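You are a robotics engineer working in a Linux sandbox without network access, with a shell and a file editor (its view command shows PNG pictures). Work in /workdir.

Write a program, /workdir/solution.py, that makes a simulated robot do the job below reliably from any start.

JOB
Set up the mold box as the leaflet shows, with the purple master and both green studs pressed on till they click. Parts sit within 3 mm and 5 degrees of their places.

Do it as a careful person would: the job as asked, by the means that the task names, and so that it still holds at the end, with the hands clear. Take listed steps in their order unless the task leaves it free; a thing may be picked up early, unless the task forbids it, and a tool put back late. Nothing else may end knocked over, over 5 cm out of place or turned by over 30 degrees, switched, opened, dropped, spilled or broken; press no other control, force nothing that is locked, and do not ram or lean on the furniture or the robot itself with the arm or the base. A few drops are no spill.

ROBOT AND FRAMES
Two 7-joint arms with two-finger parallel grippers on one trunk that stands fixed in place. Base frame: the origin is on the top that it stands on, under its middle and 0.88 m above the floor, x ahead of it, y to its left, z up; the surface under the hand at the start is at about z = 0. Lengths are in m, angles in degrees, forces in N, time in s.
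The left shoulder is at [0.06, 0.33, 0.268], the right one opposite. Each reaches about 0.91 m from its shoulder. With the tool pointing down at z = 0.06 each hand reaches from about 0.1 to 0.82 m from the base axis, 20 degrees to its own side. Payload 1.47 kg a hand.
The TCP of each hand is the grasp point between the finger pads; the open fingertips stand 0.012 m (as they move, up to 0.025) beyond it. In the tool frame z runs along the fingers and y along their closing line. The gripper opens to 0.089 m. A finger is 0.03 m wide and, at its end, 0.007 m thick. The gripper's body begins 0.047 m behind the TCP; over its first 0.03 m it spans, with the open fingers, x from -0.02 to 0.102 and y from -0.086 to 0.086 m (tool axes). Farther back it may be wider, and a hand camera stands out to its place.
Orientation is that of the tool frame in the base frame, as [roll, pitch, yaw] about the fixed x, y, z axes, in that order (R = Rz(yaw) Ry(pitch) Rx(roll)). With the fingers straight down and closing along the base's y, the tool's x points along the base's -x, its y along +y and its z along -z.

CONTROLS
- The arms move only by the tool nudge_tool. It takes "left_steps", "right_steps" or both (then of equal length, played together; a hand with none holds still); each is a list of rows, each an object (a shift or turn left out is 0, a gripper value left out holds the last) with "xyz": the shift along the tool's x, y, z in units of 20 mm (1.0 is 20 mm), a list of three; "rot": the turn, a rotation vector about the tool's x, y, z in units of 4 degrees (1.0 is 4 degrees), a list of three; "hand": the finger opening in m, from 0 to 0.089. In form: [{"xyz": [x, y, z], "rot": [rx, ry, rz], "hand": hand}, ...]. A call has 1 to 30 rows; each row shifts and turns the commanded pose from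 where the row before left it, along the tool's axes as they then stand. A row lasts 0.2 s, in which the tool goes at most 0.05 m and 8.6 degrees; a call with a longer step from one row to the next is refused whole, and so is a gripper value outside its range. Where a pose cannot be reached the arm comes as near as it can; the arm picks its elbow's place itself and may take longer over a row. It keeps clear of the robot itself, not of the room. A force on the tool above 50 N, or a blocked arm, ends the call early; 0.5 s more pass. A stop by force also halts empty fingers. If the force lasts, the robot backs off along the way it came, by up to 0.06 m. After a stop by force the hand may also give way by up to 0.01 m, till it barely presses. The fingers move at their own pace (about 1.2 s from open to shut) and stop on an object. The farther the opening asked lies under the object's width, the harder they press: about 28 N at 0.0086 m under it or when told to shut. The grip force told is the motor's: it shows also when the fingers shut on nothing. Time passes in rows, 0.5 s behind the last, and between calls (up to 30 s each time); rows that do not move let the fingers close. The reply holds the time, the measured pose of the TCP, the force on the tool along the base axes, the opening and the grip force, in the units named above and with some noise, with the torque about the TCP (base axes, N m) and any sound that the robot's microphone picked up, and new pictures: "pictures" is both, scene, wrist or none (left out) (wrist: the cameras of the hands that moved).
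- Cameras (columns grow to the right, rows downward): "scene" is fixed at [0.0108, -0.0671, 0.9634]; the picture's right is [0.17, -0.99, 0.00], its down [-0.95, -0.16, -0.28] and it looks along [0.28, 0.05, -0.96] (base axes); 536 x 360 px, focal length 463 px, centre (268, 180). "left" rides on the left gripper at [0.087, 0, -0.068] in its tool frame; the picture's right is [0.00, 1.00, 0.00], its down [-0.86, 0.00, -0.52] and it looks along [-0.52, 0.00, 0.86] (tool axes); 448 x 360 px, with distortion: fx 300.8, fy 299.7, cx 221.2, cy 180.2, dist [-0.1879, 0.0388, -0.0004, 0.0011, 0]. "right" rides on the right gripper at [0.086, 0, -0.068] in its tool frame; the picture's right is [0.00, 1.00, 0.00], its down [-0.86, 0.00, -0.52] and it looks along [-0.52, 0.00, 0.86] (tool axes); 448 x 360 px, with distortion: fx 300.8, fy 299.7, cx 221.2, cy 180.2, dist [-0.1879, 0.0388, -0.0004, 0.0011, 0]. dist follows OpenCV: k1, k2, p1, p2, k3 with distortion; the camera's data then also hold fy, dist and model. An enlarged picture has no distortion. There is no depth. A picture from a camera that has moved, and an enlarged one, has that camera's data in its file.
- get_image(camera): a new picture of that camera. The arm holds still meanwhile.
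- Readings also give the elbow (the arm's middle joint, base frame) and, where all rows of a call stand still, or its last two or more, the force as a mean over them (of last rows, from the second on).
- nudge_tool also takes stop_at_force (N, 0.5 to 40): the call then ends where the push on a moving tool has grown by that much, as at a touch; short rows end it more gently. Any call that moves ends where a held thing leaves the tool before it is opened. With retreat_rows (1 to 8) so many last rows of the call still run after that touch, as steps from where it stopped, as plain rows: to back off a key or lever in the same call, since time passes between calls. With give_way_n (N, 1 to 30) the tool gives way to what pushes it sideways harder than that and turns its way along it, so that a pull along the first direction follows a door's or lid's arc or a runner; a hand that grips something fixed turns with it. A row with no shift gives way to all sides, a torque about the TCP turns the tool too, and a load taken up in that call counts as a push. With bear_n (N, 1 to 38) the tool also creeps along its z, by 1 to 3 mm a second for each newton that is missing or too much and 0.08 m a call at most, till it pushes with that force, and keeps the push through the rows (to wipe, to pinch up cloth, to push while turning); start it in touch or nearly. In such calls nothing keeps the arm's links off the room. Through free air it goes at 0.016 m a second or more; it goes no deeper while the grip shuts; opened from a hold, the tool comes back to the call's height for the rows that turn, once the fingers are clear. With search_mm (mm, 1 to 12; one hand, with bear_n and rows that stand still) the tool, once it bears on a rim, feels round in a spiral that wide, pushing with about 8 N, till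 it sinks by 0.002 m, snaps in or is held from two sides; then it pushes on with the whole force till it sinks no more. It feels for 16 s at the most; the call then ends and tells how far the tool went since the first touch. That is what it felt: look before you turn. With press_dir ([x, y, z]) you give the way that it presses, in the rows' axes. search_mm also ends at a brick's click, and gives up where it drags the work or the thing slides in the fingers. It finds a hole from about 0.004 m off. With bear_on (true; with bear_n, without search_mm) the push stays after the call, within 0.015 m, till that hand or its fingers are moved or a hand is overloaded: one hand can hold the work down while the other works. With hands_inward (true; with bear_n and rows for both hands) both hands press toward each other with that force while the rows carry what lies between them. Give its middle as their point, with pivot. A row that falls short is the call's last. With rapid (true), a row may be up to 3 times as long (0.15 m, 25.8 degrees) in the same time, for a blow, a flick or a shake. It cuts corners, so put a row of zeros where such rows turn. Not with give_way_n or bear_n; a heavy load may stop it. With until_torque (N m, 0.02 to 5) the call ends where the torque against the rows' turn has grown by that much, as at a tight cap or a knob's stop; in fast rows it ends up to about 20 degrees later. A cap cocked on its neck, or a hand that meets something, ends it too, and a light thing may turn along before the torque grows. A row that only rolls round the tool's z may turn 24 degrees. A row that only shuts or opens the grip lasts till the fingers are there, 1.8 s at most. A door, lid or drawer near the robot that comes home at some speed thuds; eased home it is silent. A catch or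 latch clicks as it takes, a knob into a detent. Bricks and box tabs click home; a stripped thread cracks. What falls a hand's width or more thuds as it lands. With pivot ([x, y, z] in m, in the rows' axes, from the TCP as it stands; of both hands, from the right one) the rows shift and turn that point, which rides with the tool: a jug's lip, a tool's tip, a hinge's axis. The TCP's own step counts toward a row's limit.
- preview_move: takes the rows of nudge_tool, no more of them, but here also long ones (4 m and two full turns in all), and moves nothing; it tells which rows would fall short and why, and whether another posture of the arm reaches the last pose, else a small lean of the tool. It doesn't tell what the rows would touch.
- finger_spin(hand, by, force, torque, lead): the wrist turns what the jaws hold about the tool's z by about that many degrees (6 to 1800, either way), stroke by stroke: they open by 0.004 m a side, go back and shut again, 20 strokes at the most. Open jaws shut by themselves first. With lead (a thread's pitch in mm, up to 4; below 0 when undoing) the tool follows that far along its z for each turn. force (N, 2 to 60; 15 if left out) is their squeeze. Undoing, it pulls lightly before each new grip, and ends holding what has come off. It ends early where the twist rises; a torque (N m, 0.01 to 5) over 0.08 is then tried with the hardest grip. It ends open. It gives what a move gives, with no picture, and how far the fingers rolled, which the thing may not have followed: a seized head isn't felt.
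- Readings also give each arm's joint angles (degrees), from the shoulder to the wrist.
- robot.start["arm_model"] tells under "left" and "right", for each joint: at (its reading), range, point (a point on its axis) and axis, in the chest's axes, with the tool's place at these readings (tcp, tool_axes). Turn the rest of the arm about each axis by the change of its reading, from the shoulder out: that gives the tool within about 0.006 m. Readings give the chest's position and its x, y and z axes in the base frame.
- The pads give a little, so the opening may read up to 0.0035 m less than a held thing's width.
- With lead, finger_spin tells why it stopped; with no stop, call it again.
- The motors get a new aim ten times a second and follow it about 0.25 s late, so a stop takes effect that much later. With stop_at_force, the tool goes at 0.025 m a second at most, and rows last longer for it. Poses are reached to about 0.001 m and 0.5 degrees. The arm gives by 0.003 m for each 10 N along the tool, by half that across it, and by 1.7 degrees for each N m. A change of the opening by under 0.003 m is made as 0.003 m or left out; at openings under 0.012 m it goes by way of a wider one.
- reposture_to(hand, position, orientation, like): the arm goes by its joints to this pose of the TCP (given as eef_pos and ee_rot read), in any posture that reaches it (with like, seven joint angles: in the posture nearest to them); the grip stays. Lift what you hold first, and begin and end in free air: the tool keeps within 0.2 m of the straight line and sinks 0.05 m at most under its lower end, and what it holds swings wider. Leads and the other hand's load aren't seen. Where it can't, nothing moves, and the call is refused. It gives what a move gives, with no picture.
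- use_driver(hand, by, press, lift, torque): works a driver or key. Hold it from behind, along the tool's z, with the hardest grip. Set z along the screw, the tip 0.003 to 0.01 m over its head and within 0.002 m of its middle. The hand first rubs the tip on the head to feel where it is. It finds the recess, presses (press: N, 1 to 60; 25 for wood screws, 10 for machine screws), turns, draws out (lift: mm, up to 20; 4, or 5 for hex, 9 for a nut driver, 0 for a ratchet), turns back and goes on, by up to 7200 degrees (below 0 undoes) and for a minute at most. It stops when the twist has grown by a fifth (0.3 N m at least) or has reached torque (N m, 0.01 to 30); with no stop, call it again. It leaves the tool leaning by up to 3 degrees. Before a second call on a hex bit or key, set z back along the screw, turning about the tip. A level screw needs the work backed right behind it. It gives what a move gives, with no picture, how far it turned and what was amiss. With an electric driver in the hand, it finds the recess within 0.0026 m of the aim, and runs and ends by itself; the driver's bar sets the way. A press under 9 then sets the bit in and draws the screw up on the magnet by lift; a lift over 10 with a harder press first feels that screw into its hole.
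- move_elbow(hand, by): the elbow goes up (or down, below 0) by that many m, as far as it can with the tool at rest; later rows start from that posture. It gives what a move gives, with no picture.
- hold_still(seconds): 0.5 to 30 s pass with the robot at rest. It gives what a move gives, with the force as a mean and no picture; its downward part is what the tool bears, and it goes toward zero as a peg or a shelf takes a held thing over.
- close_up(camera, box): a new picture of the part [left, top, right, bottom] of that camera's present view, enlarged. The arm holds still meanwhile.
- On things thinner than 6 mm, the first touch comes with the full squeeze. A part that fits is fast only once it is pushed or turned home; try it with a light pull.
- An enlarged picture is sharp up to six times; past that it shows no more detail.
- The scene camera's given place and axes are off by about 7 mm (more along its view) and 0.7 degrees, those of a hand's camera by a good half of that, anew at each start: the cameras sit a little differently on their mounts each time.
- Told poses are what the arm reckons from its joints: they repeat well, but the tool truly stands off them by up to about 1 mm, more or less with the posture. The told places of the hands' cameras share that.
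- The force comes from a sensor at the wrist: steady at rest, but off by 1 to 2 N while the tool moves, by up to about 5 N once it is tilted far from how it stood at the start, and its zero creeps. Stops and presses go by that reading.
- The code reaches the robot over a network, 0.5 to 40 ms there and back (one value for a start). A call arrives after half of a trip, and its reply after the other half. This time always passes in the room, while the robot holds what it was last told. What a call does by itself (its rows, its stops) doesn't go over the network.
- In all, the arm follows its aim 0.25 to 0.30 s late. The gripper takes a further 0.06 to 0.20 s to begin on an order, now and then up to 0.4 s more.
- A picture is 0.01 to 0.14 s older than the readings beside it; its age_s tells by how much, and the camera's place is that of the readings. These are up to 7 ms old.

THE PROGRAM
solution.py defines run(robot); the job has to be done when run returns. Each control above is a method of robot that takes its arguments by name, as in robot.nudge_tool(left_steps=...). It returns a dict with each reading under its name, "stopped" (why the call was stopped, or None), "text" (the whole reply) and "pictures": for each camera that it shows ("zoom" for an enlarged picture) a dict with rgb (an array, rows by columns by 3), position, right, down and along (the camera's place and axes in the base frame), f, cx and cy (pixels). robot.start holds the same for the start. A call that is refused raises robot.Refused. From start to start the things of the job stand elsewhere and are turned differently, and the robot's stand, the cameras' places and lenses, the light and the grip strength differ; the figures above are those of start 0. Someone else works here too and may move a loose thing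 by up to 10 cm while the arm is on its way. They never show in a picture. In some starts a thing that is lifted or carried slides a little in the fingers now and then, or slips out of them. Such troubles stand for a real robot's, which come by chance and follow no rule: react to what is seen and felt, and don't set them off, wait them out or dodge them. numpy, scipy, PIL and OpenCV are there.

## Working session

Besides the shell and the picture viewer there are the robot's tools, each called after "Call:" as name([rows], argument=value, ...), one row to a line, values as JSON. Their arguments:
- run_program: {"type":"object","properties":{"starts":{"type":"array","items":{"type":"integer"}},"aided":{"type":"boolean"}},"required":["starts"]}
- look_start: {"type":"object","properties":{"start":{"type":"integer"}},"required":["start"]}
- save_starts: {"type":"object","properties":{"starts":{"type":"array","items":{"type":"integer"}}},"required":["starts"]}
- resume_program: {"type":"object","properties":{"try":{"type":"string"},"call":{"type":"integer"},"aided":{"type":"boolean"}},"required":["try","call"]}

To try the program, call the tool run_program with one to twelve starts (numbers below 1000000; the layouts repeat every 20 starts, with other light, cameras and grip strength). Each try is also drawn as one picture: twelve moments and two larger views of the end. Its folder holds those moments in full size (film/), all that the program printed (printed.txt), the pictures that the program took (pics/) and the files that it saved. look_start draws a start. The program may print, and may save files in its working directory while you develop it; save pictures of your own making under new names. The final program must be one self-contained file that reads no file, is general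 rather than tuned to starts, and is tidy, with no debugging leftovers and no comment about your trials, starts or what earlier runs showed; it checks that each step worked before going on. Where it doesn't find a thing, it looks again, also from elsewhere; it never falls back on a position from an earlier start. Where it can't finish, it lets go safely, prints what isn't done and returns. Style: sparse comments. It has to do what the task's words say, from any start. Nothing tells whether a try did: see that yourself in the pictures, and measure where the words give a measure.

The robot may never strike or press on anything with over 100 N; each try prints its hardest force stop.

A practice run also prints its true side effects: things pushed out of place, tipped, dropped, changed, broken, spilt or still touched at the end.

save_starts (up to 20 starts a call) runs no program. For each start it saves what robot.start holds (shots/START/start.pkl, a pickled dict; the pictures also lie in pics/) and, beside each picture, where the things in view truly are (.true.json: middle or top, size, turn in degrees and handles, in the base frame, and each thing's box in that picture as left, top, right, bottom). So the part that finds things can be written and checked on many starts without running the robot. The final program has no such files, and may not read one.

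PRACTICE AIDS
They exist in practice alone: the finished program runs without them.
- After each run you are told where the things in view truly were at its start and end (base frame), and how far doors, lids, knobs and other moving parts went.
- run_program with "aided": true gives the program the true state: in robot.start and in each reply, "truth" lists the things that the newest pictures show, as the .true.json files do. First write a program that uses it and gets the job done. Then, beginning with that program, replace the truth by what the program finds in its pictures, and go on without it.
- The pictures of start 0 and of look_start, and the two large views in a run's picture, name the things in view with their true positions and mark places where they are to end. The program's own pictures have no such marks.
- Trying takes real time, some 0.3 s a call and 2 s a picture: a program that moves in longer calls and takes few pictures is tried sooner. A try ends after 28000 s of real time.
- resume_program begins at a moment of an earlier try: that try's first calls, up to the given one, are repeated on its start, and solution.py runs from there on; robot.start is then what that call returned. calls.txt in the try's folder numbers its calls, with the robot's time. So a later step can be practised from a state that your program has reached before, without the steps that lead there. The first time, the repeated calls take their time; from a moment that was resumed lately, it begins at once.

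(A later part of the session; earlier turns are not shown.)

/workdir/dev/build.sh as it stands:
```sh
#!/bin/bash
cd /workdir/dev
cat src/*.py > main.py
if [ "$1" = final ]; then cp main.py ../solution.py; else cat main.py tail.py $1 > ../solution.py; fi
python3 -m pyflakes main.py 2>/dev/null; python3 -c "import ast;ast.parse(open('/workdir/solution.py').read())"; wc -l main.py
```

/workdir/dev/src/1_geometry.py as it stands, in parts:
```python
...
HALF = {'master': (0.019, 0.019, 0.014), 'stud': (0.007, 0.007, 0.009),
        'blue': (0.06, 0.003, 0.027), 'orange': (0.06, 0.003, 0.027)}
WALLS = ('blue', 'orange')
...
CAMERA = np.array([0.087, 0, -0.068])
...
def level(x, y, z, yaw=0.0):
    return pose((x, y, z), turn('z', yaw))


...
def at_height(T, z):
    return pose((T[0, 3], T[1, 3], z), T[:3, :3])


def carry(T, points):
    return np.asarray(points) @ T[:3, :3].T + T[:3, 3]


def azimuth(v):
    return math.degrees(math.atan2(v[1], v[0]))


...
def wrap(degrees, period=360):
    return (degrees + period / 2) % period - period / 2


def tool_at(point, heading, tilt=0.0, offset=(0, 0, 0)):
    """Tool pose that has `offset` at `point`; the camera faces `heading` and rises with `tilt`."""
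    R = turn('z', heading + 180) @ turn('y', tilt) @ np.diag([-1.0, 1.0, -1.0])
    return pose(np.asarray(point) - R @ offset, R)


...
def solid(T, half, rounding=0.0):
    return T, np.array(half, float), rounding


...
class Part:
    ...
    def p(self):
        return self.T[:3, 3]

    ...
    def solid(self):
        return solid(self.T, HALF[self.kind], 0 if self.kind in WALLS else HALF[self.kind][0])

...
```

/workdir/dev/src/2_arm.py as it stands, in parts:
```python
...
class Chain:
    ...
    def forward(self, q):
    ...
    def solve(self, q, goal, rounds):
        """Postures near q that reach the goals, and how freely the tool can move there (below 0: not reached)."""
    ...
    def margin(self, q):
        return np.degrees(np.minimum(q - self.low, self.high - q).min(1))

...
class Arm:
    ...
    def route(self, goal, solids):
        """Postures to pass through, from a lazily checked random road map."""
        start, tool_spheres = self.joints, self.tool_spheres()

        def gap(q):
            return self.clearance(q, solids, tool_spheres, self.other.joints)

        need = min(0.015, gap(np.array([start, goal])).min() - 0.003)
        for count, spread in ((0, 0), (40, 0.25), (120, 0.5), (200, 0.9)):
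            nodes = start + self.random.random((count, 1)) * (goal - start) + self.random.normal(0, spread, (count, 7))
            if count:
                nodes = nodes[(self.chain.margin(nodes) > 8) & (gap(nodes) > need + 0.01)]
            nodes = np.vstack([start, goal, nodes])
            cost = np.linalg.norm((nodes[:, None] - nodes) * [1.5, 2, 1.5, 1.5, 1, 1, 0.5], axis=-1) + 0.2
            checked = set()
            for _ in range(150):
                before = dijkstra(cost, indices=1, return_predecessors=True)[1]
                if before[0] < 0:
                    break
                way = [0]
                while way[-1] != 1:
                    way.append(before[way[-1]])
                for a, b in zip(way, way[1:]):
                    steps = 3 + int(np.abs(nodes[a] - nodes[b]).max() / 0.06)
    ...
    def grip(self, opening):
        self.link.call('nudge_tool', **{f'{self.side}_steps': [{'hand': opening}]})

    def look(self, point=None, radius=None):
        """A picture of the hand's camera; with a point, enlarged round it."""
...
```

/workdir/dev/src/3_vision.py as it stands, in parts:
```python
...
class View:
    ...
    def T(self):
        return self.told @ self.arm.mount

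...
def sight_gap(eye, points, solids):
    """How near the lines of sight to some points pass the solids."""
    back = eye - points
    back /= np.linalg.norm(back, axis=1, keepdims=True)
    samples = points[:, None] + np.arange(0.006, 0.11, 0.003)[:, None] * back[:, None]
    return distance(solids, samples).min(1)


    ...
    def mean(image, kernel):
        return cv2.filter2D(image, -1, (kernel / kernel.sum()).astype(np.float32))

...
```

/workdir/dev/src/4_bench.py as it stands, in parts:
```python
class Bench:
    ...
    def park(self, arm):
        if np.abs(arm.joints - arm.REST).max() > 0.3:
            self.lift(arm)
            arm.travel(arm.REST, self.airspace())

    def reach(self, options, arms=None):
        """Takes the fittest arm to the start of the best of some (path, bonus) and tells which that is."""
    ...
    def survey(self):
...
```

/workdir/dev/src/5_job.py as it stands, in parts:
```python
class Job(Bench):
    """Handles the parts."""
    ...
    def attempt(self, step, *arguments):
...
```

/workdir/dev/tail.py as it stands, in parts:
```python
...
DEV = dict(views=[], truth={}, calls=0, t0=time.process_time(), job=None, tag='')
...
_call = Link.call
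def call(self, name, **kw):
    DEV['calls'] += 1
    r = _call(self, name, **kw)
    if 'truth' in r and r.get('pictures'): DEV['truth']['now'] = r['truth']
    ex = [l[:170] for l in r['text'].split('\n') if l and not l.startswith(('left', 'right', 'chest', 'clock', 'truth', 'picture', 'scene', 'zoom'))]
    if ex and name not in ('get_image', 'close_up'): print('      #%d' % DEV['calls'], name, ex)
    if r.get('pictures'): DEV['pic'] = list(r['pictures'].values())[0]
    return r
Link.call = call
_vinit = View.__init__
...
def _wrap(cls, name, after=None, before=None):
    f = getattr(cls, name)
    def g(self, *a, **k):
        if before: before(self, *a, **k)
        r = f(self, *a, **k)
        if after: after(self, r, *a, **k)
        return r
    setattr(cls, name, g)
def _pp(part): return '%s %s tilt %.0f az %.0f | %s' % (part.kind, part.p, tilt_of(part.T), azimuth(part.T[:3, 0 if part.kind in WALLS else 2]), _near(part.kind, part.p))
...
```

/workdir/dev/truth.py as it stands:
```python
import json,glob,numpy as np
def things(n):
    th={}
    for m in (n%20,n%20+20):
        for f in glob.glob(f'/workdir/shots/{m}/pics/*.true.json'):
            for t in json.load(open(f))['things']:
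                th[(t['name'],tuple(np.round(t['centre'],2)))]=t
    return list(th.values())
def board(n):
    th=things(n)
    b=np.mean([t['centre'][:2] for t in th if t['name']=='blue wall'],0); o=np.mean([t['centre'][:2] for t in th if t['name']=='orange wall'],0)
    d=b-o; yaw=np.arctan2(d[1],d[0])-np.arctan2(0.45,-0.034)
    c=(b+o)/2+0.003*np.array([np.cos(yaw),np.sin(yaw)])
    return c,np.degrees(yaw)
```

View /workdir/v/a.png

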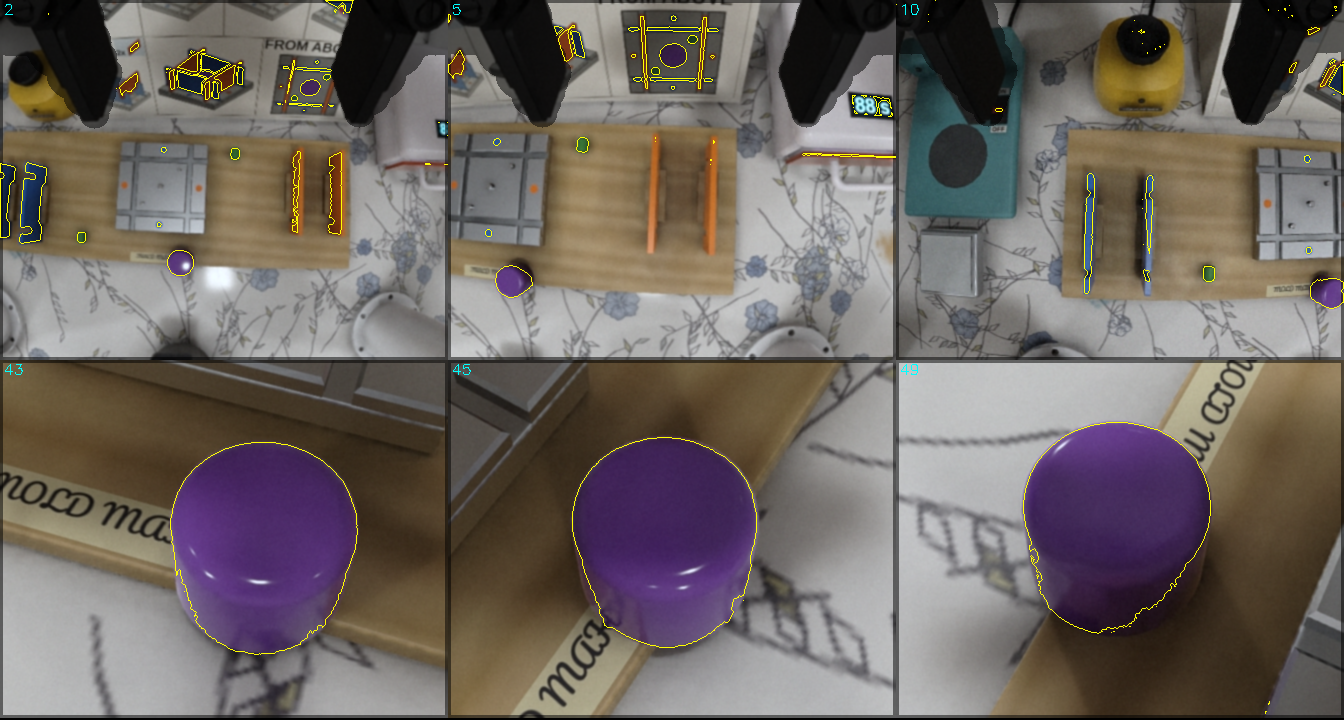

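```bash
cd /workdir/dev; python3 - <<'E'
s=open('tail.py').read()
s=s.replace("""    r = _call(self, name, **kw)
""","""    try:
        r = _call(self, name, **kw)
    except Setback as e:
        h = kw.get('hand', 'right')
        print('      #%d REFUSED' % DEV['calls'], str(e)[:200], {k: np.round(v, 3).tolist() if isinstance(v, list) and k != h + '_steps' and 'steps' not in k else v for k, v in kw.items() if 'steps' not in k}, 'from', self.readings[h + '_joint angles'], self.readings[h + '_eef_pos'])
        raise
""")
s=s.replace("    setattr(cls, name, g)","    g.__name__ = name\n    setattr(cls, name, g)")
open('tail.py','w').write(s)
s=open('src/2_arm.py').read()
s=s.replace("""        for count, spread in ((0, 0), (40, 0.25), (120, 0.5), (200, 0.9)):
            nodes = start + self.random.random((count, 1)) * (goal - start) + self.random.normal(0, spread, (count, 7))
            if count:
                nodes = nodes[(self.chain.margin(nodes) > 8) & (gap(nodes) > need + 0.01)]
            nodes = np.vstack([start, goal, nodes])
""","""        between = np.linspace(start, goal, 5).repeat(4, 0)
        higher = self.chain.forward(between)[2]
        higher[:, 2, 3] = np.maximum(higher[:, 2, 3], higher[[0, -1], 2, 3].min()) + np.tile([0.012, 0.03, 0.07, 0.14], 5)
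        raised = self.chain.solve(between, higher, 8)[0]
        for count, spread in ((0, 0), (60, 0.25), (120, 0.5), (200, 0.9)):
            nodes = start + self.random.random((count, 1)) * (goal - start) + self.random.normal(0, spread, (count, 7))
            nodes = np.vstack([raised, nodes])
            nodes = np.vstack([start, goal, nodes[(self.chain.margin(nodes) > 8) & (gap(nodes) > need + 0.004)]])
""")
s=s.replace("axis=-1) + 0.2\n","axis=-1) + 0.2\n            cost[2:, 2:] += 0.1\n") if False else s
open('src/2_arm.py','w').write(s)
E
cat > collect.py <<'E'
from truthlib import *
E
python3 - <<'E'
import sys; sys.path.insert(0,'/workdir/dev')
from truth import *
tab={}
for n in range(20):
    L=[]
    for t in things(n):
        for k,nm in {'master': 'paperweight master', 'stud': 'locating stud', 'blue': 'blue wall', 'orange': 'orange wall'}.items():
            if t['name']==nm and not any(np.linalg.norm(np.array(t['centre'])-c)<0.01 for _,c,_ in L): L.append((k,t['centre'],t['yaw']))
    tab[n]=L
    assert len(L)==7 or print(n,len(L)) is None
open('/workdir/dev/collect.py','w').write('TAB = %r\n'%tab+'''
def work(self):
    self.survey()
    key = min(TAB, key=lambda n: sum(min(np.linalg.norm(p.p[:2] - c[:2]) for k, c, y in TAB[n] if k == p.kind) for p in self.parts))
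    print('layout', key)
    self.parts = [Part(k, level(*c, y if k in WALLS else 0)) for k, c, y in TAB[key]]
    self.cleats = [solid(at_height(part.T, 0.01), (0.031, 0.0095, 0.01)) for part in self.parts if part.kind in WALLS]
    for arm in self.arms:
        self.attempt(self.prepare, arm)
    for part in sorted(self.parts, key=lambda p: p.p[1]):
        try:
            if part.kind in WALLS:
                a = azimuth(part.T[:3, 0])
                self.reach([([tool_at((*part.p[:2], 0.16), a + d)], 0) for d in (0, 180)]); self.arm.grip(0.024)
                self.arm.look(part.p, 0.078)
                self.reach([([tool_at((*part.p[:2], 0.16), a + d)], 0) for d in (90, -90)], [self.arm])
                self.arm.look(part.p, 0.078)
            else:
                used, arms = [], None
                radius = HALF[part.kind][0]
                rim = part.p + np.array([(radius * math.cos(a), radius * math.sin(a), 0) for a in np.arange(0, 6, 0.78)])
                for _ in range(2):
                    headings = [h for h in range(0, 360, 15) if all(abs(wrap(h - u)) >= 75 for u in used)]
                    hovers = [tool_at((*part.p[:2], max(0.125, part.p[2] + 0.085)), h) for h in headings]
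                    shown = [np.mean(sight_gap(carry(T, CAMERA), rim, self.things(part)) > 0.002) for T in hovers]
                    used.append(headings[self.reach([([T], 2 * share) for T, share in zip(hovers, shown)], arms)])
                    arms = [self.arm]
                    self.arm.look(part.p, 0.018 + max(HALF[part.kind]))
            DEV['views'][-1]['part'] = DEV['views'][-2]['part'] = (part.kind, part.T)
        except Setback as e:
            print('setback', part.kind, part.p, e)
    for arm in self.arms: self.park(arm)
Job.work = work
''')
E
./build.sh collect.py
```

```text
1231 main.py
```

Call:
run_program(starts=[1,2,3,4,8,10,12,14,18,19], aided=true)

```text
start 1: the program ran to its end; ended at 104 s after 80 calls; force stops 1, the hardest at 56 N; side effects: none; picture: runs/010_start1/film.png
truly, at the start (base frame, m): grooved base middle [0.275, 0.113, 0.022], turned -92.0 degrees; blue wall middle [0.247, 0.369, 0.036], turned -2.0 degrees; orange wall middle [0.268, -0.082, 0.036], turned -2.0 degrees; blue wall middle [0.246, 0.309, 0.036], turned -2.0 degrees; orange wall middle [0.267, -0.142, 0.036], turned -2.0 degrees; paperweight master middle [0.192, -0.037, 0.023], turned -143.0 degrees; locating stud middle [0.176, 0.275, 0.016], turned 134.0 degrees; locating stud middle [0.244, -0.014, 0.016], turned 36.0 degrees; paint shaker rubber cup middle [0.453, 0.33, 0.082], slid to -0.0 (shut 0.0, open 0.004); mold box leaflet middle [0.491, 0.039, 0.133], turned -91.0 degrees; paint shaker plug middle [0.673, 0.25, 0.24], turned -90.0 degrees; paint shaker middle [0.453, 0.33, 0.035], turned -90.0 degrees; ultraviolet lamp middle [0.418, -0.32, 0.048], turned -90.0 degrees; resin stirrer plug middle [0.673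, 0.45, 0.24], turned -90.0 degrees; ultraviolet lamp start button middle [0.368, -0.385, 0.1], slid to -0.0 (shut 0.0, open 0.003); ultraviolet lamp tray middle [0.375, -0.32, 0.019], slid to 0.0 (shut 0.0, open 0.13)
truly, at the end (base frame, m): grooved base middle [0.275, 0.113, 0.022], turned -92.0 degrees; blue wall middle [0.247, 0.369, 0.036], turned -2.0 degrees; orange wall middle [0.268, -0.082, 0.036], turned -2.0 degrees; blue wall middle [0.246, 0.309, 0.036], turned -2.0 degrees; orange wall middle [0.267, -0.142, 0.036], turned -2.0 degrees; paperweight master middle [0.192, -0.037, 0.023], turned -143.0 degrees; locating stud middle [0.176, 0.275, 0.016], turned 134.0 degrees; locating stud middle [0.244, -0.014, 0.016], turned 36.0 degrees; resin stirrer paddle middle [0.348, 0.55, 0.184], turned to 0.0 degrees (shut 0.0, open 360.0); ultraviolet lamp start button middle [0.368, -0.385, 0.1], slid to -0.0 (shut 0.0, open 0.003); paint shaker rubber cup middle [0.453, 0.33, 0.082], slid to -0.0 (shut 0.0, open 0.004); ultraviolet lamp middle [0.418, -0.32, 0.048], turned -90.0 degrees; ultraviolet lamp tray middle [0.375, -0.32, 0.019], slid to 0.0 (shut 0.0, open 0.13); paint shaker middle [0.453, 0.33, 0.035], turned -90.0 degrees
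truly, parts that move: paint shaker rubber cup slides from 0 (shut) to 4 (open) mm: -0 at the start, -0 to -0 on the way, -0 at the end; ultraviolet lamp start button slides from 0 (shut) to 3 (open) mm: -0 at the start, -0 to -0 on the way, -0 at the end; ultraviolet lamp tray slides from 0 (shut) to 130 (open) mm: 0 at the start, 0 to 0 on the way, 0 at the end; resin stirrer power switch turns from 0 (shut) to 40 (open) degrees: -0 at the start, -0 to -0 on the way, -0 at the end; resin stirrer paddle turns from 0 (shut) to 360 (open) degrees: 0 at the start, 0 to 0 on the way, 0 at the end
survey board [0.2573 0.1164] -1.5 base [0.2699 0.1172 0.0319] [('master', [0.187, -0.03, 0.023]), ('stud', [0.242, -0.009, 0.018]), ('stud', [0.173, 0.278, 0.018])]
layout 1
STEP #10 prepare [] t=10 cpu=2
calibrated left [-6.6  1.6  6.3] [-0.09  1.33 -1.03] (np.float64(0.0002795931604619413), [4, 4, 4, 4, 4, 4]) err [-0.6  0.6  0. ] true [0.275, 0.113, 0.022] yaw -92 tilt 0
STEP #26 prepare [] t=32 cpu=2
calibrated right [-4.7 -0.8  6.1] [-0.35  0.29 -0.01] (np.float64(0.0001495262737449429), [4, 4, 4, 4, 4, 4]) err [-0.4 -0.1  0. ] true [0.275, 0.113, 0.022] yaw -92 tilt 0
      #71 reposture_to ['stops so far: 1, the hardest at 56 N', 'stopped (left hand): the force on the tool passed its limit at 56 N (the readings are from after the stop); the commanded pose is now the measured one']
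setback blue [0.246 0.309 0.036] the left arm did not get there: stopped (left hand): the force on the tool passed its limit at 56 N (the readings are from after the stop); the commanded pose is now the measured one
      #72 reposture_to ['stops so far: 1, the hardest at 56 N']
      #73 reposture_to ['stops so far: 1, the hardest at 56 N']
      #74 nudge_tool ['stops so far: 1, the hardest at 56 N']
      #76 reposture_to ['stops so far: 1, the hardest at 56 N']
      #77 reposture_to ['stops so far: 1, the hardest at 56 N']
      #79 reposture_to ['stops so far: 1, the hardest at 56 N']
      #80 reposture_to ['stops so far: 1, the hardest at 56 N']
The mold box is set up.
END calls 80 views 27 cpu 5

start 2: the program ran to its end; ended at 114 s after 85 calls; force stops 0; side effects: none; picture: runs/010_start2/film.png
truly, at the start (base frame, m): grooved base middle [0.198, -0.1, 0.022], turned -94.0 degrees; blue wall middle [0.265, 0.248, 0.036], turned 0.0 degrees; orange wall middle [0.299, -0.202, 0.036], turned 0.0 degrees; blue wall middle [0.265, 0.188, 0.036], turned 0.0 degrees; orange wall middle [0.299, -0.262, 0.036], turned 0.0 degrees; paperweight master middle [0.209, 0.135, 0.023], turned 123.0 degrees; ultraviolet lamp start button middle [0.368, -0.485, 0.1], slid to -0.0 (shut 0.0, open 0.003); mold box leaflet middle [0.508, -0.079, 0.133], turned -90.0 degrees; ultraviolet lamp middle [0.418, -0.42, 0.048], turned -90.0 degrees; paint shaker plug middle [0.673, 0.15, 0.24], turned -90.0 degrees; ultraviolet lamp plug middle [0.672, -0.52, 0.24], turned -90.0 degrees; ultraviolet lamp tray middle [0.375, -0.42, 0.019], slid to 0.0 (shut 0.0, open 0.13); coaster mold middle [0.382, -0.66, 0.01], turned -180.0 degrees; felt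 wiping block middle [0.523, -0.62, 0.017], turned -90.0 degrees; resin pendant middle [0.233, -0.62, 0.004], turned 180.0 degrees; ultraviolet lamp cord middle [0.625, -0.497, 0.061]
truly, at the end (base frame, m): grooved base middle [0.198, -0.1, 0.022], turned -94.0 degrees; blue wall middle [0.265, 0.248, 0.036], turned 0.0 degrees; orange wall middle [0.299, -0.202, 0.036], turned 0.0 degrees; blue wall middle [0.265, 0.188, 0.036], turned 0.0 degrees; orange wall middle [0.299, -0.262, 0.036], turned 0.0 degrees; paperweight master middle [0.209, 0.135, 0.023], turned 123.0 degrees; locating stud middle [0.214, 0.051, 0.016], turned 64.0 degrees; locating stud middle [0.304, -0.134, 0.016], turned 66.0 degrees; resin stirrer head middle [0.396, 0.45, 0.299], slid to 0.0 (shut 0.0, open 0.11); resin stirrer paddle middle [0.348, 0.45, 0.184], turned to 0.0 degrees (shut 0.0, open 360.0); ultraviolet lamp start button middle [0.368, -0.485, 0.1], slid to -0.0 (shut 0.0, open 0.003); paint shaker rubber cup middle [0.453, 0.23, 0.082], slid to -0.0 (shut 0.0, open 0.004); ultraviolet lamp middle [0.418, -0.42, 0.048], turned -90.0 degrees; resin stirrer plug middle [0.673, 0.35, 0.24], turned -90.0 degrees; resin stirrer middle [0.383, 0.45, 0.185], turned -90.0 degrees; ultraviolet lamp tray middle [0.375, -0.42, 0.019], slid to 0.0 (shut 0.0, open 0.13)
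truly, parts that move: ultraviolet lamp start button slides from 0 (shut) to 3 (open) mm: -0 at the start, -0 to -0 on the way, -0 at the end; ultraviolet lamp tray slides from 0 (shut) to 130 (open) mm: 0 at the start, 0 to 0 on the way, 0 at the end; paint shaker rubber cup slides from 0 (shut) to 4 (open) mm: -0 at the start, -0 to -0 on the way, -0 at the end; resin stirrer head slides from 0 (shut) to 110 (open) mm: 0 at the start, 0 to 0 on the way, 0 at the end; resin stirrer paddle turns from 0 (shut) to 360 (open) degrees: 0 at the start, 0 to 0 on the way, 0 at the end; resin bench first stack first drawer slides from 0 (shut) to 380 (open) mm: 0 at the start, 0 to 0 on the way, 0 at the end
#26 reposture_to ['head pan, tilt: [3.9, 66.1]']
      #28 reposture_to ['head pan, tilt: [3.9, 66.1]']
      #29 reposture_to ['head pan, tilt: [3.9, 66.1]']
calibrated left [-0.9  1.4  9. ] [-0.06 -0.12 -0.14] (np.float64(0.0001223808389073876), [4, 4, 4, 4, 4, 4]) err [0.2 0.  0. ] true [0.198, -0.1, 0.022] yaw -94 tilt 0
STEP #30 prepare [] t=45 cpu=2
      #31 reposture_to ['head pan, tilt: [3.9, 66.1]']
      #32 reposture_to ['head pan, tilt: [3.9, 66.1]']
      #33 reposture_to ['head pan, tilt: [3.9, 66.1]']
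      #34 reposture_to ['head pan, tilt: [3.9, 66.1]']
      #36 reposture_to ['head pan, tilt: [3.9, 66.1]']
      #38 reposture_to ['head pan, tilt: [3.9, 66.1]']
      #40 reposture_to ['head pan, tilt: [3.9, 66.1]']
      #42 reposture_to ['head pan, tilt: [3.9, 66.1]']
      #44 reposture_to ['head pan, tilt: [3.9, 66.1]']
      #45 reposture_to ['head pan, tilt: [3.9, 66.1]']
calibrated right [ 1.8 -2.4  0.6] [-0.01  0.36  0.08] (np.float64(0.00011584309477785118), [4, 4, 4, 4, 4, 4]) err [-1.1 -0.1  0. ] true [0.198, -0.1, 0.022] yaw -94 tilt 0
      #47 reposture_to ['head pan, tilt: [3.9, 66.1]']
      #48 reposture_to ['head pan, tilt: [3.9, 66.1]']
      #49 nudge_tool ['head pan, tilt: [3.9, 66.1]']
      #51 reposture_to ['head pan, tilt: [3.9, 66.1]']
      #53 reposture_to ['head pan, tilt: [3.9, 66.1]']
      #54 nudge_tool ['head pan, tilt: [3.9, 66.1]']
      #56 reposture_to ['head pan, tilt: [3.9, 66.1]']
      #58 reposture_to ['head pan, tilt: [3.9, 66.1]']
      #60 reposture_to ['head pan, tilt: [3.9, 66.1]']
      #62 reposture_to ['head pan, tilt: [3.9, 66.1]']
      #64 reposture_to ['head pan, tilt: [3.9, 66.1]']
      #66 reposture_to ['head pan, tilt: [3.9, 66.1]']
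      #68 reposture_to ['head pan, tilt: [3.9, 66.1]']
      #70 reposture_to ['head pan, tilt: [3.9, 66.1]']
      #71 nudge_tool ['head pan, tilt: [3.9, 66.1]']
      #73 reposture_to ['head pan, tilt: [3.9, 66.1]']
      #75 reposture_to ['head pan, tilt: [3.9, 66.1]']
      #76 reposture_to ['head pan, tilt: [3.9, 66.1]']
      #77 reposture_to ['head pan, tilt: [3.9, 66.1]']
      #78 reposture_to ['head pan, tilt: [3.9, 66.1]']
      #79 reposture_to ['head pan, tilt: [3.9, 66.1]']
      #80 nudge_tool ['head pan, tilt: [3.9, 66.1]']
      #82 reposture_to ['head pan, tilt: [3.9, 66.1]']
      #84 reposture_to ['head pan, tilt: [3.9, 66.1]']
      #85 reposture_to ['head pan, tilt: [3.9, 66.1]']
The mold box is set up.
END calls 85 views 29 cpu 5

start 3: the program ran to its end; ended at 109 s after 84 calls; force stops 1, the hardest at 50 N; side effects: none; picture: runs/010_start3/film.png
truly, at the start (base frame, m): grooved base middle [0.207, 0.052, 0.022], turned 113.0 degrees; blue wall middle [0.228, 0.3, 0.036], turned 2.0 degrees; orange wall middle [0.277, -0.149, 0.036], turned 2.0 degrees; blue wall middle [0.23, 0.24, 0.036], turned 2.0 degrees; orange wall middle [0.279, -0.209, 0.036], turned 2.0 degrees; paperweight master middle [0.308, 0.195, 0.023], turned -66.0 degrees; locating stud middle [0.257, 0.333, 0.016], turned 88.0 degrees; locating stud middle [0.227, 0.324, 0.016], turned -91.0 degrees; mold box leaflet middle [0.489, -0.014, 0.133], turned -88.0 degrees; paint shaker rubber cup middle [0.453, 0.28, 0.082], slid to -0.0 (shut 0.0, open 0.004); resin stirrer paddle middle [0.348, 0.5, 0.184], turned to 0.0 degrees (shut 0.0, open 360.0); paint shaker plug middle [0.673, 0.2, 0.24], turned -90.0 degrees; paint shaker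 middle [0.453, 0.28, 0.035], turned -90.0 degrees; ultraviolet lamp middle [0.418, -0.37, 0.048], turned -90.0 degrees; ultraviolet lamp start button middle [0.368, -0.435, 0.1], slid to -0.0 (shut 0.0, open 0.003); ultraviolet lamp tray middle [0.375, -0.37, 0.019], slid to 0.0 (shut 0.0, open 0.13)
truly, at the end (base frame, m): grooved base middle [0.207, 0.052, 0.022], turned 113.0 degrees; blue wall middle [0.228, 0.3, 0.036], turned 2.0 degrees; orange wall middle [0.277, -0.149, 0.036], turned 2.0 degrees; blue wall middle [0.23, 0.24, 0.036], turned 2.0 degrees; orange wall middle [0.279, -0.209, 0.036], turned 2.0 degrees; paperweight master middle [0.308, 0.195, 0.023], turned -66.0 degrees; locating stud middle [0.257, 0.333, 0.016], turned 88.0 degrees; locating stud middle [0.227, 0.324, 0.016], turned -91.0 degrees; paint shaker plug middle [0.673, 0.2, 0.24], turned -90.0 degrees; ultraviolet lamp start button middle [0.368, -0.435, 0.1], slid to -0.0 (shut 0.0, open 0.003); ultraviolet lamp middle [0.418, -0.37, 0.048], turned -90.0 degrees; paint shaker rubber cup middle [0.453, 0.28, 0.082], slid to -0.0 (shut 0.0, open 0.004); paint shaker cord middle [0.627, 0.217, 0.062]; ultraviolet lamp tray middle [0.375, -0.37, 0.019], slid to 0.0 (shut 0.0, open 0.13); ultraviolet lamp plug middle [0.672, -0.47, 0.24], turned -90.0 degrees; mold box leaflet middle [0.489, -0.014, 0.133], turned -88.0 degrees
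truly, parts that move: paint shaker rubber cup slides from 0 (shut) to 4 (open) mm: -0 at the start, -0 to -0 on the way, -0 at the end; resin stirrer paddle turns from 0 (shut) to 360 (open) degrees: 0 at the start, 0 to 0 on the way, 0 at the end; ultraviolet lamp start button slides from 0 (shut) to 3 (open) mm: -0 at the start, -0 to -0 on the way, -0 at the end; ultraviolet lamp tray slides from 0 (shut) to 130 (open) mm: 0 at the start, 0 to 0 on the way, 0 at the end; resin stirrer power switch turns from 0 (shut) to 40 (open) degrees: -0 at the start, -0 to -0 on the way, -0 at the end
survey board [0.2634 0.0468] 2.0 base [0.2139 0.0544 0.0312] [('master', [0.309, 0.192, 0.023]), ('stud', [0.257, 0.334, 0.018]), ('stud', [0.226, 0.326, 0.018])]
layout 3
STEP #11 prepare [] t=12 cpu=2
calibrated left [1.1 1.4 8.2] [ 0.22 -0.03 -0.54] (np.float64(0.00014619460876890932), [4, 4, 4, 4, 4, 4]) err [ 0.1 -1.1  0. ] true [0.207, 0.052, 0.022] yaw 113 tilt 0
STEP #25 prepare [] t=33 cpu=2
calibrated right [-0.9 -2.9  4.8] [ 0.5  -0.14 -0.27] (np.float64(0.00012573467535754142), [4, 4, 4, 4, 4, 4]) err [0.7 0.2 0. ] true [0.207, 0.052, 0.022] yaw 113 tilt 0
      #84 reposture_to ['stops so far: 1, the hardest at 50 N', 'stopped (left hand): the force on the tool passed its limit at 50 N (the readings are from after the stop); the commanded pose is now the measured one']
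Traceback (most recent call last):
  File "solution.py", line 1306, in run
    _run(robot)
    ~~~~^^^^^^^
  File "solution.py", line 1228, in run
    job.work()
    ~~~~~~~~^^
  File "solution.py", line 1343, in work
    for arm in self.arms: self.park(arm)
                          ~~~~~~~~~^^^^^
  File "solution.py", line 756, in park
    arm.travel(arm.REST, self.airspace())
    ~~~~~~~~~~^^^^^^^^^^^^^^^^^^^^^^^^^^^
  File "solution.py", line 399, in travel
    raise Setback(f"the {self.side} arm did not get there: {reply['stopped']}")
<run_path>.Setback: the left arm did not get there: stopped (left hand): the force on the tool passed its limit at 50 N (the readings are from after the stop); the commanded pose is now the measured one
END calls 84 views 29 cpu 7

start 4: the program ran to its end; ended at 105 s after 80 calls; force stops 0; side effects: none; picture: runs/010_start4/film.png
truly, at the start (base frame, m): grooved base middle [0.145, -0.1, 0.022], turned -9.0 degrees; blue wall middle [0.215, 0.245, 0.036], turned 0.0 degrees; orange wall middle [0.249, -0.205, 0.036], turned 0.0 degrees; blue wall middle [0.215, 0.185, 0.036], turned 0.0 degrees; orange wall middle [0.249, -0.265, 0.036], turned 0.0 degrees; paperweight master middle [0.126, 0.047, 0.02], turned 34.0 degrees; locating stud middle [0.26, -0.173, 0.016], turned 124.0 degrees; locating stud middle [0.329, -0.148, 0.016], turned 125.0 degrees; mold box leaflet middle [0.486, -0.079, 0.133], turned -90.0 degrees; ultraviolet lamp start button middle [0.318, -0.485, 0.1], slid to -0.0 (shut 0.0, open 0.003); ultraviolet lamp plug middle [0.622, -0.52, 0.24], turned -90.0 degrees; ultraviolet lamp middle [0.368, -0.42, 0.048], turned -90.0 degrees; paint shaker rubber cup middle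 [0.403, 0.23, 0.082], slid to -0.0 (shut 0.0, open 0.004); mold making board middle [0.235, -0.01, 0.01], turned -90.0 degrees; paint shaker cord middle [0.577, 0.167, 0.062]; paint shaker middle [0.403, 0.23, 0.035], turned -90.0 degrees
truly, at the end (base frame, m): grooved base middle [0.145, -0.1, 0.022], turned -9.0 degrees; blue wall middle [0.215, 0.245, 0.036], turned 0.0 degrees; orange wall middle [0.249, -0.205, 0.036], turned 0.0 degrees; blue wall middle [0.215, 0.185, 0.036], turned 0.0 degrees; orange wall middle [0.249, -0.265, 0.036], turned 0.0 degrees; paperweight master middle [0.126, 0.047, 0.02], turned 34.0 degrees; locating stud middle [0.26, -0.173, 0.016], turned 124.0 degrees; locating stud middle [0.329, -0.148, 0.016], turned 125.0 degrees; resin stirrer head middle [0.346, 0.45, 0.299], slid to 0.0 (shut 0.0, open 0.11); resin stirrer paddle middle [0.298, 0.45, 0.184], turned to 0.0 degrees (shut 0.0, open 360.0); ultraviolet lamp start button middle [0.318, -0.485, 0.1], slid to -0.0 (shut 0.0, open 0.003); paint shaker rubber cup middle [0.403, 0.23, 0.082], slid to -0.0 (shut 0.0, open 0.004); ultraviolet lamp middle [0.368, -0.42, 0.048], turned -90.0 degrees; ultraviolet lamp plug middle [0.622, -0.52, 0.24], turned -90.0 degrees; resin stirrer middle [0.333, 0.45, 0.185], turned -90.0 degrees; ultraviolet lamp tray middle [0.325, -0.42, 0.019], slid to 0.0 (shut 0.0, open 0.13)
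truly, parts that move: ultraviolet lamp start button slides from 0 (shut) to 3 (open) mm: -0 at the start, -0 to -0 on the way, -0 at the end; paint shaker rubber cup slides from 0 (shut) to 4 (open) mm: -0 at the start, -0 to -0 on the way, -0 at the end; resin stirrer head slides from 0 (shut) to 110 (open) mm: 0 at the start, 0 to 0 on the way, 0 at the end; resin stirrer paddle turns from 0 (shut) to 360 (open) degrees: 0 at the start, 0 to 0 on the way, 0 at the end; ultraviolet lamp tray slides from 0 (shut) to 130 (open) mm: 0 at the start, 0 to 0 on the way, 0 at the end; resin stirrer power switch turns from 0 (shut) to 40 (open) degrees: -0 at the start, -0 to -0 on the way, -0 at the end
survey board [ 0.234 -0.007] 0.0 base [ 0.1461 -0.0959  0.0215] [('master', [0.128, 0.039, 0.023]), ('stud', [0.326, -0.147, 0.018]), ('stud', [0.26, -0.17, 0.018])]
layout 4
STEP #14 prepare [] t=18 cpu=1
calibrated left [ 2.9  0.2 -0.9] [ 0.19  0.17 -0.13] (np.float64(0.0001053732589794183), [4, 4, 4, 4, 4, 4]) err [ 0.  -1.6 -0. ] true [0.145, -0.1, 0.022] yaw -9 tilt 0
STEP #28 prepare [] t=39 cpu=2
calibrated right [ 0.7 -0.9 -4. ] [-0.13  0.3  -0.21] (np.float64(0.0008535414359444813), [4, 4, 4, 4, 4, 4]) err [ 3.5 -0.3  0. ] true [0.145, -0.1, 0.022] yaw -9 tilt 0
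      #78 REFUSED reposture_to was refused: it found no way there; nothing moved {'hand': 'left', 'position': [0.215, 0.245, 0.16], 'orientation': [180.0, 0.0, -0.0], 'like': [-37.077, -101.362, 47.385, 167.616, 49.967, 109.57, -27.411]} from [-22.2, -89.7, 51.7, 163.6, 52.8, 99.7, 80.8] [0.2151, 0.1854, 0.1599]
setback blue [0.215 0.245 0.036] reposture_to was refused: it found no way there; nothing moved
The mold box is set up.
END calls 80 views 27 cpu 5

start 8: the program ran to its end; ended at 103 s after 80 calls; force stops 0; side effects: none; picture: runs/010_start8/film.png
truly, at the start (base frame, m): grooved base middle [0.296, 0.041, 0.022], turned -90.0 degrees; blue wall middle [0.26, 0.296, 0.036], turned 0.0 degrees; orange wall middle [0.297, -0.154, 0.036], turned 0.0 degrees; blue wall middle [0.26, 0.236, 0.036], turned 0.0 degrees; orange wall middle [0.297, -0.214, 0.036], turned 0.0 degrees; paperweight master middle [0.172, 0.171, 0.02], turned 29.0 degrees; locating stud middle [0.154, 0.099, 0.007], turned -122.0 degrees; locating stud middle [0.352, -0.06, 0.016], turned -61.0 degrees; mold box leaflet middle [0.507, -0.023, 0.133], turned -90.0 degrees; paint shaker rubber cup middle [0.453, 0.28, 0.082], slid to -0.0 (shut 0.0, open 0.004); ultraviolet lamp middle [0.418, -0.37, 0.048], turned -90.0 degrees; paint shaker plug middle [0.673, 0.2, 0.24], turned -90.0 degrees; ultraviolet lamp start button middle [0.368, -0.435, 0.1], slid to -0.0 (shut 0.0, open 0.003); mold making board middle [0.281, 0.041, 0.01], turned -90.0 degrees; paint shaker middle [0.453, 0.28, 0.035], turned -90.0 degrees; ultraviolet lamp tray middle [0.375, -0.37, 0.019], slid to 0.0 (shut 0.0, open 0.13)
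truly, at the end (base frame, m): grooved base middle [0.296, 0.041, 0.022], turned -90.0 degrees; blue wall middle [0.26, 0.296, 0.036], turned 0.0 degrees; orange wall middle [0.297, -0.154, 0.036], turned 0.0 degrees; blue wall middle [0.26, 0.236, 0.036], turned 0.0 degrees; orange wall middle [0.297, -0.214, 0.036], turned 0.0 degrees; paperweight master middle [0.172, 0.171, 0.02], turned 29.0 degrees; locating stud middle [0.154, 0.099, 0.007], turned -122.0 degrees; locating stud middle [0.352, -0.06, 0.016], turned -61.0 degrees; ultraviolet lamp start button middle [0.368, -0.435, 0.1], slid to -0.0 (shut 0.0, open 0.003); paint shaker rubber cup middle [0.453, 0.28, 0.082], slid to -0.0 (shut 0.0, open 0.004); ultraviolet lamp middle [0.418, -0.37, 0.048], turned -90.0 degrees; ultraviolet lamp tray middle [0.375, -0.37, 0.019], slid to 0.0 (shut 0.0, open 0.13); paint shaker plug middle [0.673, 0.2, 0.24], turned -90.0 degrees; ultraviolet lamp plug middle [0.672, -0.47, 0.24], turned -90.0 degrees; paint shaker middle [0.453, 0.28, 0.035], turned -90.0 degrees; resin stirrer middle [0.383, 0.5, 0.185], turned -90.0 degrees
truly, parts that move: paint shaker rubber cup slides from 0 (shut) to 4 (open) mm: -0 at the start, -0 to -0 on the way, -0 at the end; ultraviolet lamp start button slides from 0 (shut) to 3 (open) mm: -0 at the start, -0 to -0 on the way, -0 at the end; ultraviolet lamp tray slides from 0 (shut) to 130 (open) mm: 0 at the start, 0 to 0 on the way, 0 at the end; resin stirrer power switch turns from 0 (shut) to 40 (open) degrees: -0 at the start, -0 to -0 on the way, -0 at the end
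survey board [0.282 0.041] 0.0 base [0.2953 0.0423 0.0245] [('stud', [0.35, -0.06, 0.018]), ('stud', [0.158, 0.093, 0.018]), ('master', [0.175, 0.169, 0.023])]
layout 8
STEP #10 prepare [] t=11 cpu=1
calibrated left [ 1.  -2.7  1.4] [-0.34  0.41 -0.14] (np.float64(0.00015728102867791817), [4, 4, 4, 4, 4, 4]) err [ 1.8 -0.1  0. ] true [0.296, 0.041, 0.022] yaw -90 tilt 0
STEP #25 prepare [] t=33 cpu=2
calibrated right [ 0.3  2.1 -2.4] [ 0.08 -0.22 -0.15] (np.float64(8.719817574002996e-05), [4, 4, 4, 4, 4, 4]) err [ 0.8  0.4 -0. ] true [0.296, 0.041, 0.022] yaw -90 tilt 0
The mold box is set up.
END calls 80 views 29 cpu 5

start 10: the program ran to its end; ended at 49 s after 41 calls; force stops 0; side effects: none; picture: runs/010_start10/film.png
truly, at the start (base frame, m): grooved base middle [0.231, 0.007, 0.022], turned 83.0 degrees; blue wall middle [0.263, 0.267, 0.036], turned -2.0 degrees; orange wall middle [0.281, -0.184, 0.036], turned -2.0 degrees; blue wall middle [0.261, 0.207, 0.036], turned -2.0 degrees; orange wall middle [0.279, -0.244, 0.036], turned -2.0 degrees; paperweight master middle [0.282, -0.309, 0.014], turned -1.0 degrees; locating stud middle [0.137, 0.149, 0.007], turned -114.0 degrees; locating stud middle [0.298, -0.151, 0.016], turned 93.0 degrees; paint shaker rubber cup middle [0.453, 0.23, 0.082], slid to -0.0 (shut 0.0, open 0.004); paint shaker plug middle [0.673, 0.15, 0.24], turned -90.0 degrees; paint shaker middle [0.453, 0.23, 0.035], turned -90.0 degrees; paint shaker cord middle [0.627, 0.167, 0.062]; mold box leaflet middle [0.516, -0.067, 0.133], turned -91.0 degrees; resin stirrer head middle [0.396, 0.45, 0.299], slid to 0.0 (shut 0.0, open 0.11); ultraviolet lamp start button middle [0.368, -0.485, 0.1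], slid to -0.0 (shut 0.0, open 0.003); ultraviolet lamp middle [0.418, -0.42, 0.048], turned -90.0 degrees
truly, at the end (base frame, m): grooved base middle [0.231, 0.007, 0.022], turned 83.0 degrees; blue wall middle [0.263, 0.267, 0.036], turned -2.0 degrees; orange wall middle [0.281, -0.184, 0.036], turned -2.0 degrees; blue wall middle [0.261, 0.207, 0.036], turned -2.0 degrees; orange wall middle [0.279, -0.244, 0.036], turned -2.0 degrees; paperweight master middle [0.282, -0.309, 0.014], turned -1.0 degrees; locating stud middle [0.137, 0.149, 0.007], turned -114.0 degrees; locating stud middle [0.298, -0.151, 0.016], turned 93.0 degrees; mold making board middle [0.274, 0.012, 0.01], turned -92.0 degrees; resin stirrer head middle [0.396, 0.45, 0.299], slid to 0.0 (shut 0.0, open 0.11); resin stirrer paddle middle [0.348, 0.45, 0.184], turned to 0.0 degrees (shut 0.0, open 360.0); mold box leaflet middle [0.516, -0.067, 0.133], turned -91.0 degrees; paint shaker rubber cup middle [0.453, 0.23, 0.082], slid to -0.0 (shut 0.0, open 0.004); paint shaker middle [0.453, 0.23, 0.035], turned -90.0 degrees; resin stirrer middle [0.383, 0.45, 0.185], turned -90.0 degrees; resin bench first stack first drawer middle [0.119, 0.326, -0.134], slid to 0.0 (shut 0.0, open 0.38)
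truly, parts that move: paint shaker rubber cup slides from 0 (shut) to 4 (open) mm: -0 at the start, -0 to -0 on the way, -0 at the end; resin stirrer head slides from 0 (shut) to 110 (open) mm: 0 at the start, 0 to 0 on the way, 0 at the end; ultraviolet lamp start button slides from 0 (shut) to 3 (open) mm: -0 at the start, -0 to -0 on the way, -0 at the end; resin stirrer paddle turns from 0 (shut) to 360 (open) degrees: 0 at the start, 0 to 0 on the way, 0 at the end; resin stirrer power switch turns from 0 (shut) to 40 (open) degrees: -0 at the start, -0 to -0 on the way, -0 at the end; ultraviolet lamp tray slides from 0 (shut) to 130 (open) mm: 0 at the start, 0 to 0 on the way, 0 at the end; resin bench first stack first drawer slides from 0 (shut) to 380 (open) mm: 0 at the start, 0 to 0 on the way, 0 at the end
survey board [0.2783 0.0107] -2.0 base [0.2338 0.0084 0.0363] [('master', [0.286, -0.308, 0.023]), ('stud', [0.302, -0.147, 0.018]), ('stud', [0.141, 0.149, 0.018])]
layout 10
STEP #12 prepare [] t=15 cpu=2
calibrated left [ 1.1 -3.7  9.7] [ 0.03 -0.06  0.13] (np.float64(0.00010626148307355989), [4, 4, 4, 4, 4, 4]) err [0.5 0.7 0. ] true [0.231, 0.007, 0.022] yaw 83 tilt 0
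STEP #26 prepare [] t=36 cpu=2
Trying again: the base is not where it was
Trying again: the base is not where it was
Trying again: the base is not where it was
Trying again: the base is not where it was
Trying again: the base is not where it was
Trying again: the base is not where it was
Not done: too many setbacks
END calls 41 views 15 cpu 7

start 12: the program ran to its end; ended at 111 s after 82 calls; force stops 0; side effects: none; picture: runs/010_start12/film.png
truly, at the start (base frame, m): grooved base middle [0.269, -0.043, 0.022], turned -85.0 degrees; blue wall middle [0.213, 0.208, 0.036], turned 5.0 degrees; orange wall middle [0.284, -0.238, 0.036], turned 5.0 degrees; blue wall middle [0.218, 0.148, 0.036], turned 5.0 degrees; orange wall middle [0.289, -0.297, 0.036], turned 5.0 degrees; paperweight master middle [0.182, -0.241, 0.023], turned 43.0 degrees; locating stud middle [0.276, 0.079, 0.016], turned 78.0 degrees; locating stud middle [0.281, -0.268, 0.016], turned -19.0 degrees; mold box leaflet middle [0.504, -0.115, 0.133], turned -92.0 degrees; ultraviolet lamp middle [0.418, -0.47, 0.048], turned -90.0 degrees; paint shaker rubber cup middle [0.453, 0.18, 0.082], slid to -0.0 (shut 0.0, open 0.004); ultraviolet lamp start button middle [0.368, -0.535, 0.1], slid to -0.0 (shut 0.0, open 0.003); ultraviolet lamp tray middle [0.375, -0.47, 0.019], slid to 0.0 (shut 0.0, open 0.13); paint shaker cord middle [0.627, 0.117, 0.062]; paint shaker middle [0.453, 0.18, 0.035], turned -90.0 degrees; mold making board middle [0.254, -0.045, 0.01], turned -85.0 degrees
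truly, at the end (base frame, m): grooved base middle [0.269, -0.043, 0.022], turned -85.0 degrees; blue wall middle [0.213, 0.208, 0.036], turned 5.0 degrees; orange wall middle [0.284, -0.238, 0.036], turned 5.0 degrees; blue wall middle [0.218, 0.148, 0.036], turned 5.0 degrees; orange wall middle [0.289, -0.297, 0.036], turned 5.0 degrees; paperweight master middle [0.182, -0.241, 0.023], turned 43.0 degrees; locating stud middle [0.276, 0.079, 0.016], turned 78.0 degrees; locating stud middle [0.281, -0.268, 0.016], turned -19.0 degrees; ultraviolet lamp start button middle [0.368, -0.535, 0.1], slid to -0.0 (shut 0.0, open 0.003); resin stirrer middle [0.383, 0.4, 0.185], turned -90.0 degrees; paint shaker rubber cup middle [0.453, 0.18, 0.082], slid to -0.0 (shut 0.0, open 0.004); resin stirrer power switch middle [0.399, 0.348, 0.035], turned to -0.0 degrees (shut 0.0, open 40.0); ultraviolet lamp middle [0.418, -0.47, 0.048], turned -90.0 degrees; solvent pad middle [0.218, 0.41, 0.012], turned -90.0 degrees; ultraviolet lamp tray middle [0.375, -0.47, 0.019], slid to 0.0 (shut 0.0, open 0.13)
truly, parts that move: paint shaker rubber cup slides from 0 (shut) to 4 (open) mm: -0 at the start, -0 to -0 on the way, -0 at the end; ultraviolet lamp start button slides from 0 (shut) to 3 (open) mm: -0 at the start, -0 to -0 on the way, -0 at the end; ultraviolet lamp tray slides from 0 (shut) to 130 (open) mm: 0 at the start, 0 to 0 on the way, 0 at the end; resin stirrer power switch turns from 0 (shut) to 40 (open) degrees: -0 at the start, -0 to -0 on the way, -0 at the end
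survey board [ 0.2557 -0.0475] 5.0 base [ 0.2693 -0.0456  0.0315] [('master', [0.181, -0.241, 0.023]), ('stud', [0.283, -0.269, 0.018]), ('stud', [0.277, 0.075, 0.018])]
layout 12
STEP #11 prepare [] t=14 cpu=2
calibrated left [ 3.  -3.2  6.1] [-0.38  0.03 -0.31] (np.float64(0.00012107402539111177), [4, 4, 4, 4, 4, 4]) err [-0.6 -0.8  0. ] true [0.269, -0.043, 0.022] yaw -85 tilt 0
STEP #26 prepare [] t=37 cpu=3
calibrated right [-0.2  0.5  5.5] [0.2  0.13 0.13] (np.float64(0.0002196147796036828), [4, 4, 4, 4, 4, 4]) err [ 0.  -0.3  0. ] true [0.269, -0.043, 0.022] yaw -85 tilt 0
      #55 REFUSED reposture_to was refused: it found no way there; nothing moved {'hand': 'right', 'position': [0.182, -0.241, 0.125], 'orientation': [-180.0, 0.0, -75.0], 'like': [-22.263, -36.087, 38.824, 161.134, -152.027, -51.951, -112.352]} from [13.3, -54.9, 5.1, 161.9, -123.3, -1.3, -120.9] [0.3871, -0.1581, 0.3331]
setback master [ 0.182 -0.241  0.023] reposture_to was refused: it found no way there; nothing moved
The mold box is set up.
END calls 82 views 27 cpu 5

start 14: the program ran to its end; ended at 108 s after 86 calls; force stops 0; side effects: none; picture: runs/010_start14/film.png
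truly, at the start (base frame, m): grooved base middle [0.295, 0.099, 0.022], turned -91.0 degrees; blue wall middle [0.262, 0.355, 0.036], turned -1.0 degrees; orange wall middle [0.292, -0.095, 0.036], turned -1.0 degrees; blue wall middle [0.262, 0.295, 0.036], turned -1.0 degrees; orange wall middle [0.291, -0.155, 0.036], turned -1.0 degrees; paperweight master middle [0.171, 0.026, 0.021], turned 74.0 degrees; locating stud middle [0.331, 0.192, 0.016], turned 12.0 degrees; locating stud middle [0.254, 0.324, 0.016], turned 32.0 degrees; ultraviolet lamp middle [0.418, -0.32, 0.048], turned -90.0 degrees; paint shaker rubber cup middle [0.453, 0.33, 0.082], slid to -0.0 (shut 0.0, open 0.004); ultraviolet lamp start button middle [0.368, -0.385, 0.1], slid to -0.0 (shut 0.0, open 0.003); mold box leaflet middle [0.528, 0.03, 0.133], turned -87.0 degrees; resin stirrer head middle [0.397, 0.55, 0.299], slid to 0.0 (shut 0.0, open 0.11); ultraviolet lamp tray middle [0.375, -0.32, 0.019], slid to 0.0 (shut 0.0, open 0.13); paint shaker plug middle [0.673, 0.25, 0.24], turned -90.0 degrees; paint shaker middle [0.453, 0.33, 0.035], turned -90.0 degrees
truly, at the end (base frame, m): grooved base middle [0.295, 0.099, 0.022], turned -91.0 degrees; blue wall middle [0.262, 0.355, 0.036], turned -1.0 degrees; orange wall middle [0.292, -0.095, 0.036], turned -1.0 degrees; blue wall middle [0.262, 0.295, 0.036], turned -1.0 degrees; orange wall middle [0.291, -0.155, 0.036], turned -1.0 degrees; paperweight master middle [0.171, 0.026, 0.021], turned 74.0 degrees; locating stud middle [0.331, 0.192, 0.016], turned 12.0 degrees; locating stud middle [0.254, 0.324, 0.016], turned 32.0 degrees; resin stirrer head middle [0.397, 0.55, 0.299], slid to 0.0 (shut 0.0, open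 0.11); resin stirrer paddle middle [0.348, 0.55, 0.184], turned to 0.0 degrees (shut 0.0, open 360.0); ultraviolet lamp start button middle [0.368, -0.385, 0.1], slid to -0.0 (shut 0.0, open 0.003); paint shaker rubber cup middle [0.453, 0.33, 0.082], slid to -0.0 (shut 0.0, open 0.004); ultraviolet lamp middle [0.418, -0.32, 0.048], turned -90.0 degrees; paint shaker plug middle [0.673, 0.25, 0.24], turned -90.0 degrees; resin stirrer plug middle [0.673, 0.45, 0.24], turned -90.0 degrees; ultraviolet lamp tray middle [0.375, -0.32, 0.019], slid to 0.0 (shut 0.0, open 0.13)
truly, parts that move: paint shaker rubber cup slides from 0 (shut) to 4 (open) mm: -0 at the start, -0 to -0 on the way, -0 at the end; ultraviolet lamp start button slides from 0 (shut) to 3 (open) mm: -0 at the start, -0 to -0 on the way, -0 at the end; resin stirrer head slides from 0 (shut) to 110 (open) mm: 0 at the start, 0 to 0 on the way, 0 at the end; ultraviolet lamp tray slides from 0 (shut) to 130 (open) mm: 0 at the start, 0 to 0 on the way, 0 at the end; resin stirrer paddle turns from 0 (shut) to 360 (open) degrees: 0 at the start, 0 to 0 on the way, 0 at the end; resin stirrer power switch turns from 0 (shut) to 40 (open) degrees: -0 at the start, -0 to -0 on the way, -0 at the end
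survey board [0.2826 0.0949] -0.5 base [0.2948 0.095  0.0242] [('master', [0.176, 0.02, 0.023]), ('master', [0.181, 0.048, 0.023]), ('stud', [0.336, 0.197, 0.018]), ('stud', [0.259, 0.328, 0.018])]
layout 14
STEP #11 prepare [] t=11 cpu=1
calibrated left [-0.8 -3.6  0.3] [ 0.31 -0.49  0.1 ] (np.float64(0.00031268693348429855), [4, 4, 4, 4, 4, 4]) err [-0.2  0.2 -0. ] true [0.295, 0.099, 0.022] yaw -91 tilt 0
STEP #25 prepare [] t=32 cpu=2
calibrated right [ 2.7 -2.5 -0.5] [-0.05  0.42  0.03] (np.float64(0.0004967601084355133), [4, 4, 4, 4, 4, 4]) err [-1.2  1.1  0. ] true [0.295, 0.099, 0.022] yaw -91 tilt 0
The mold box is set up.
END calls 86 views 29 cpu 7

start 18: the program ran to its end; ended at 105 s after 80 calls; force stops 0; side effects: none; picture: runs/010_start18/film.png
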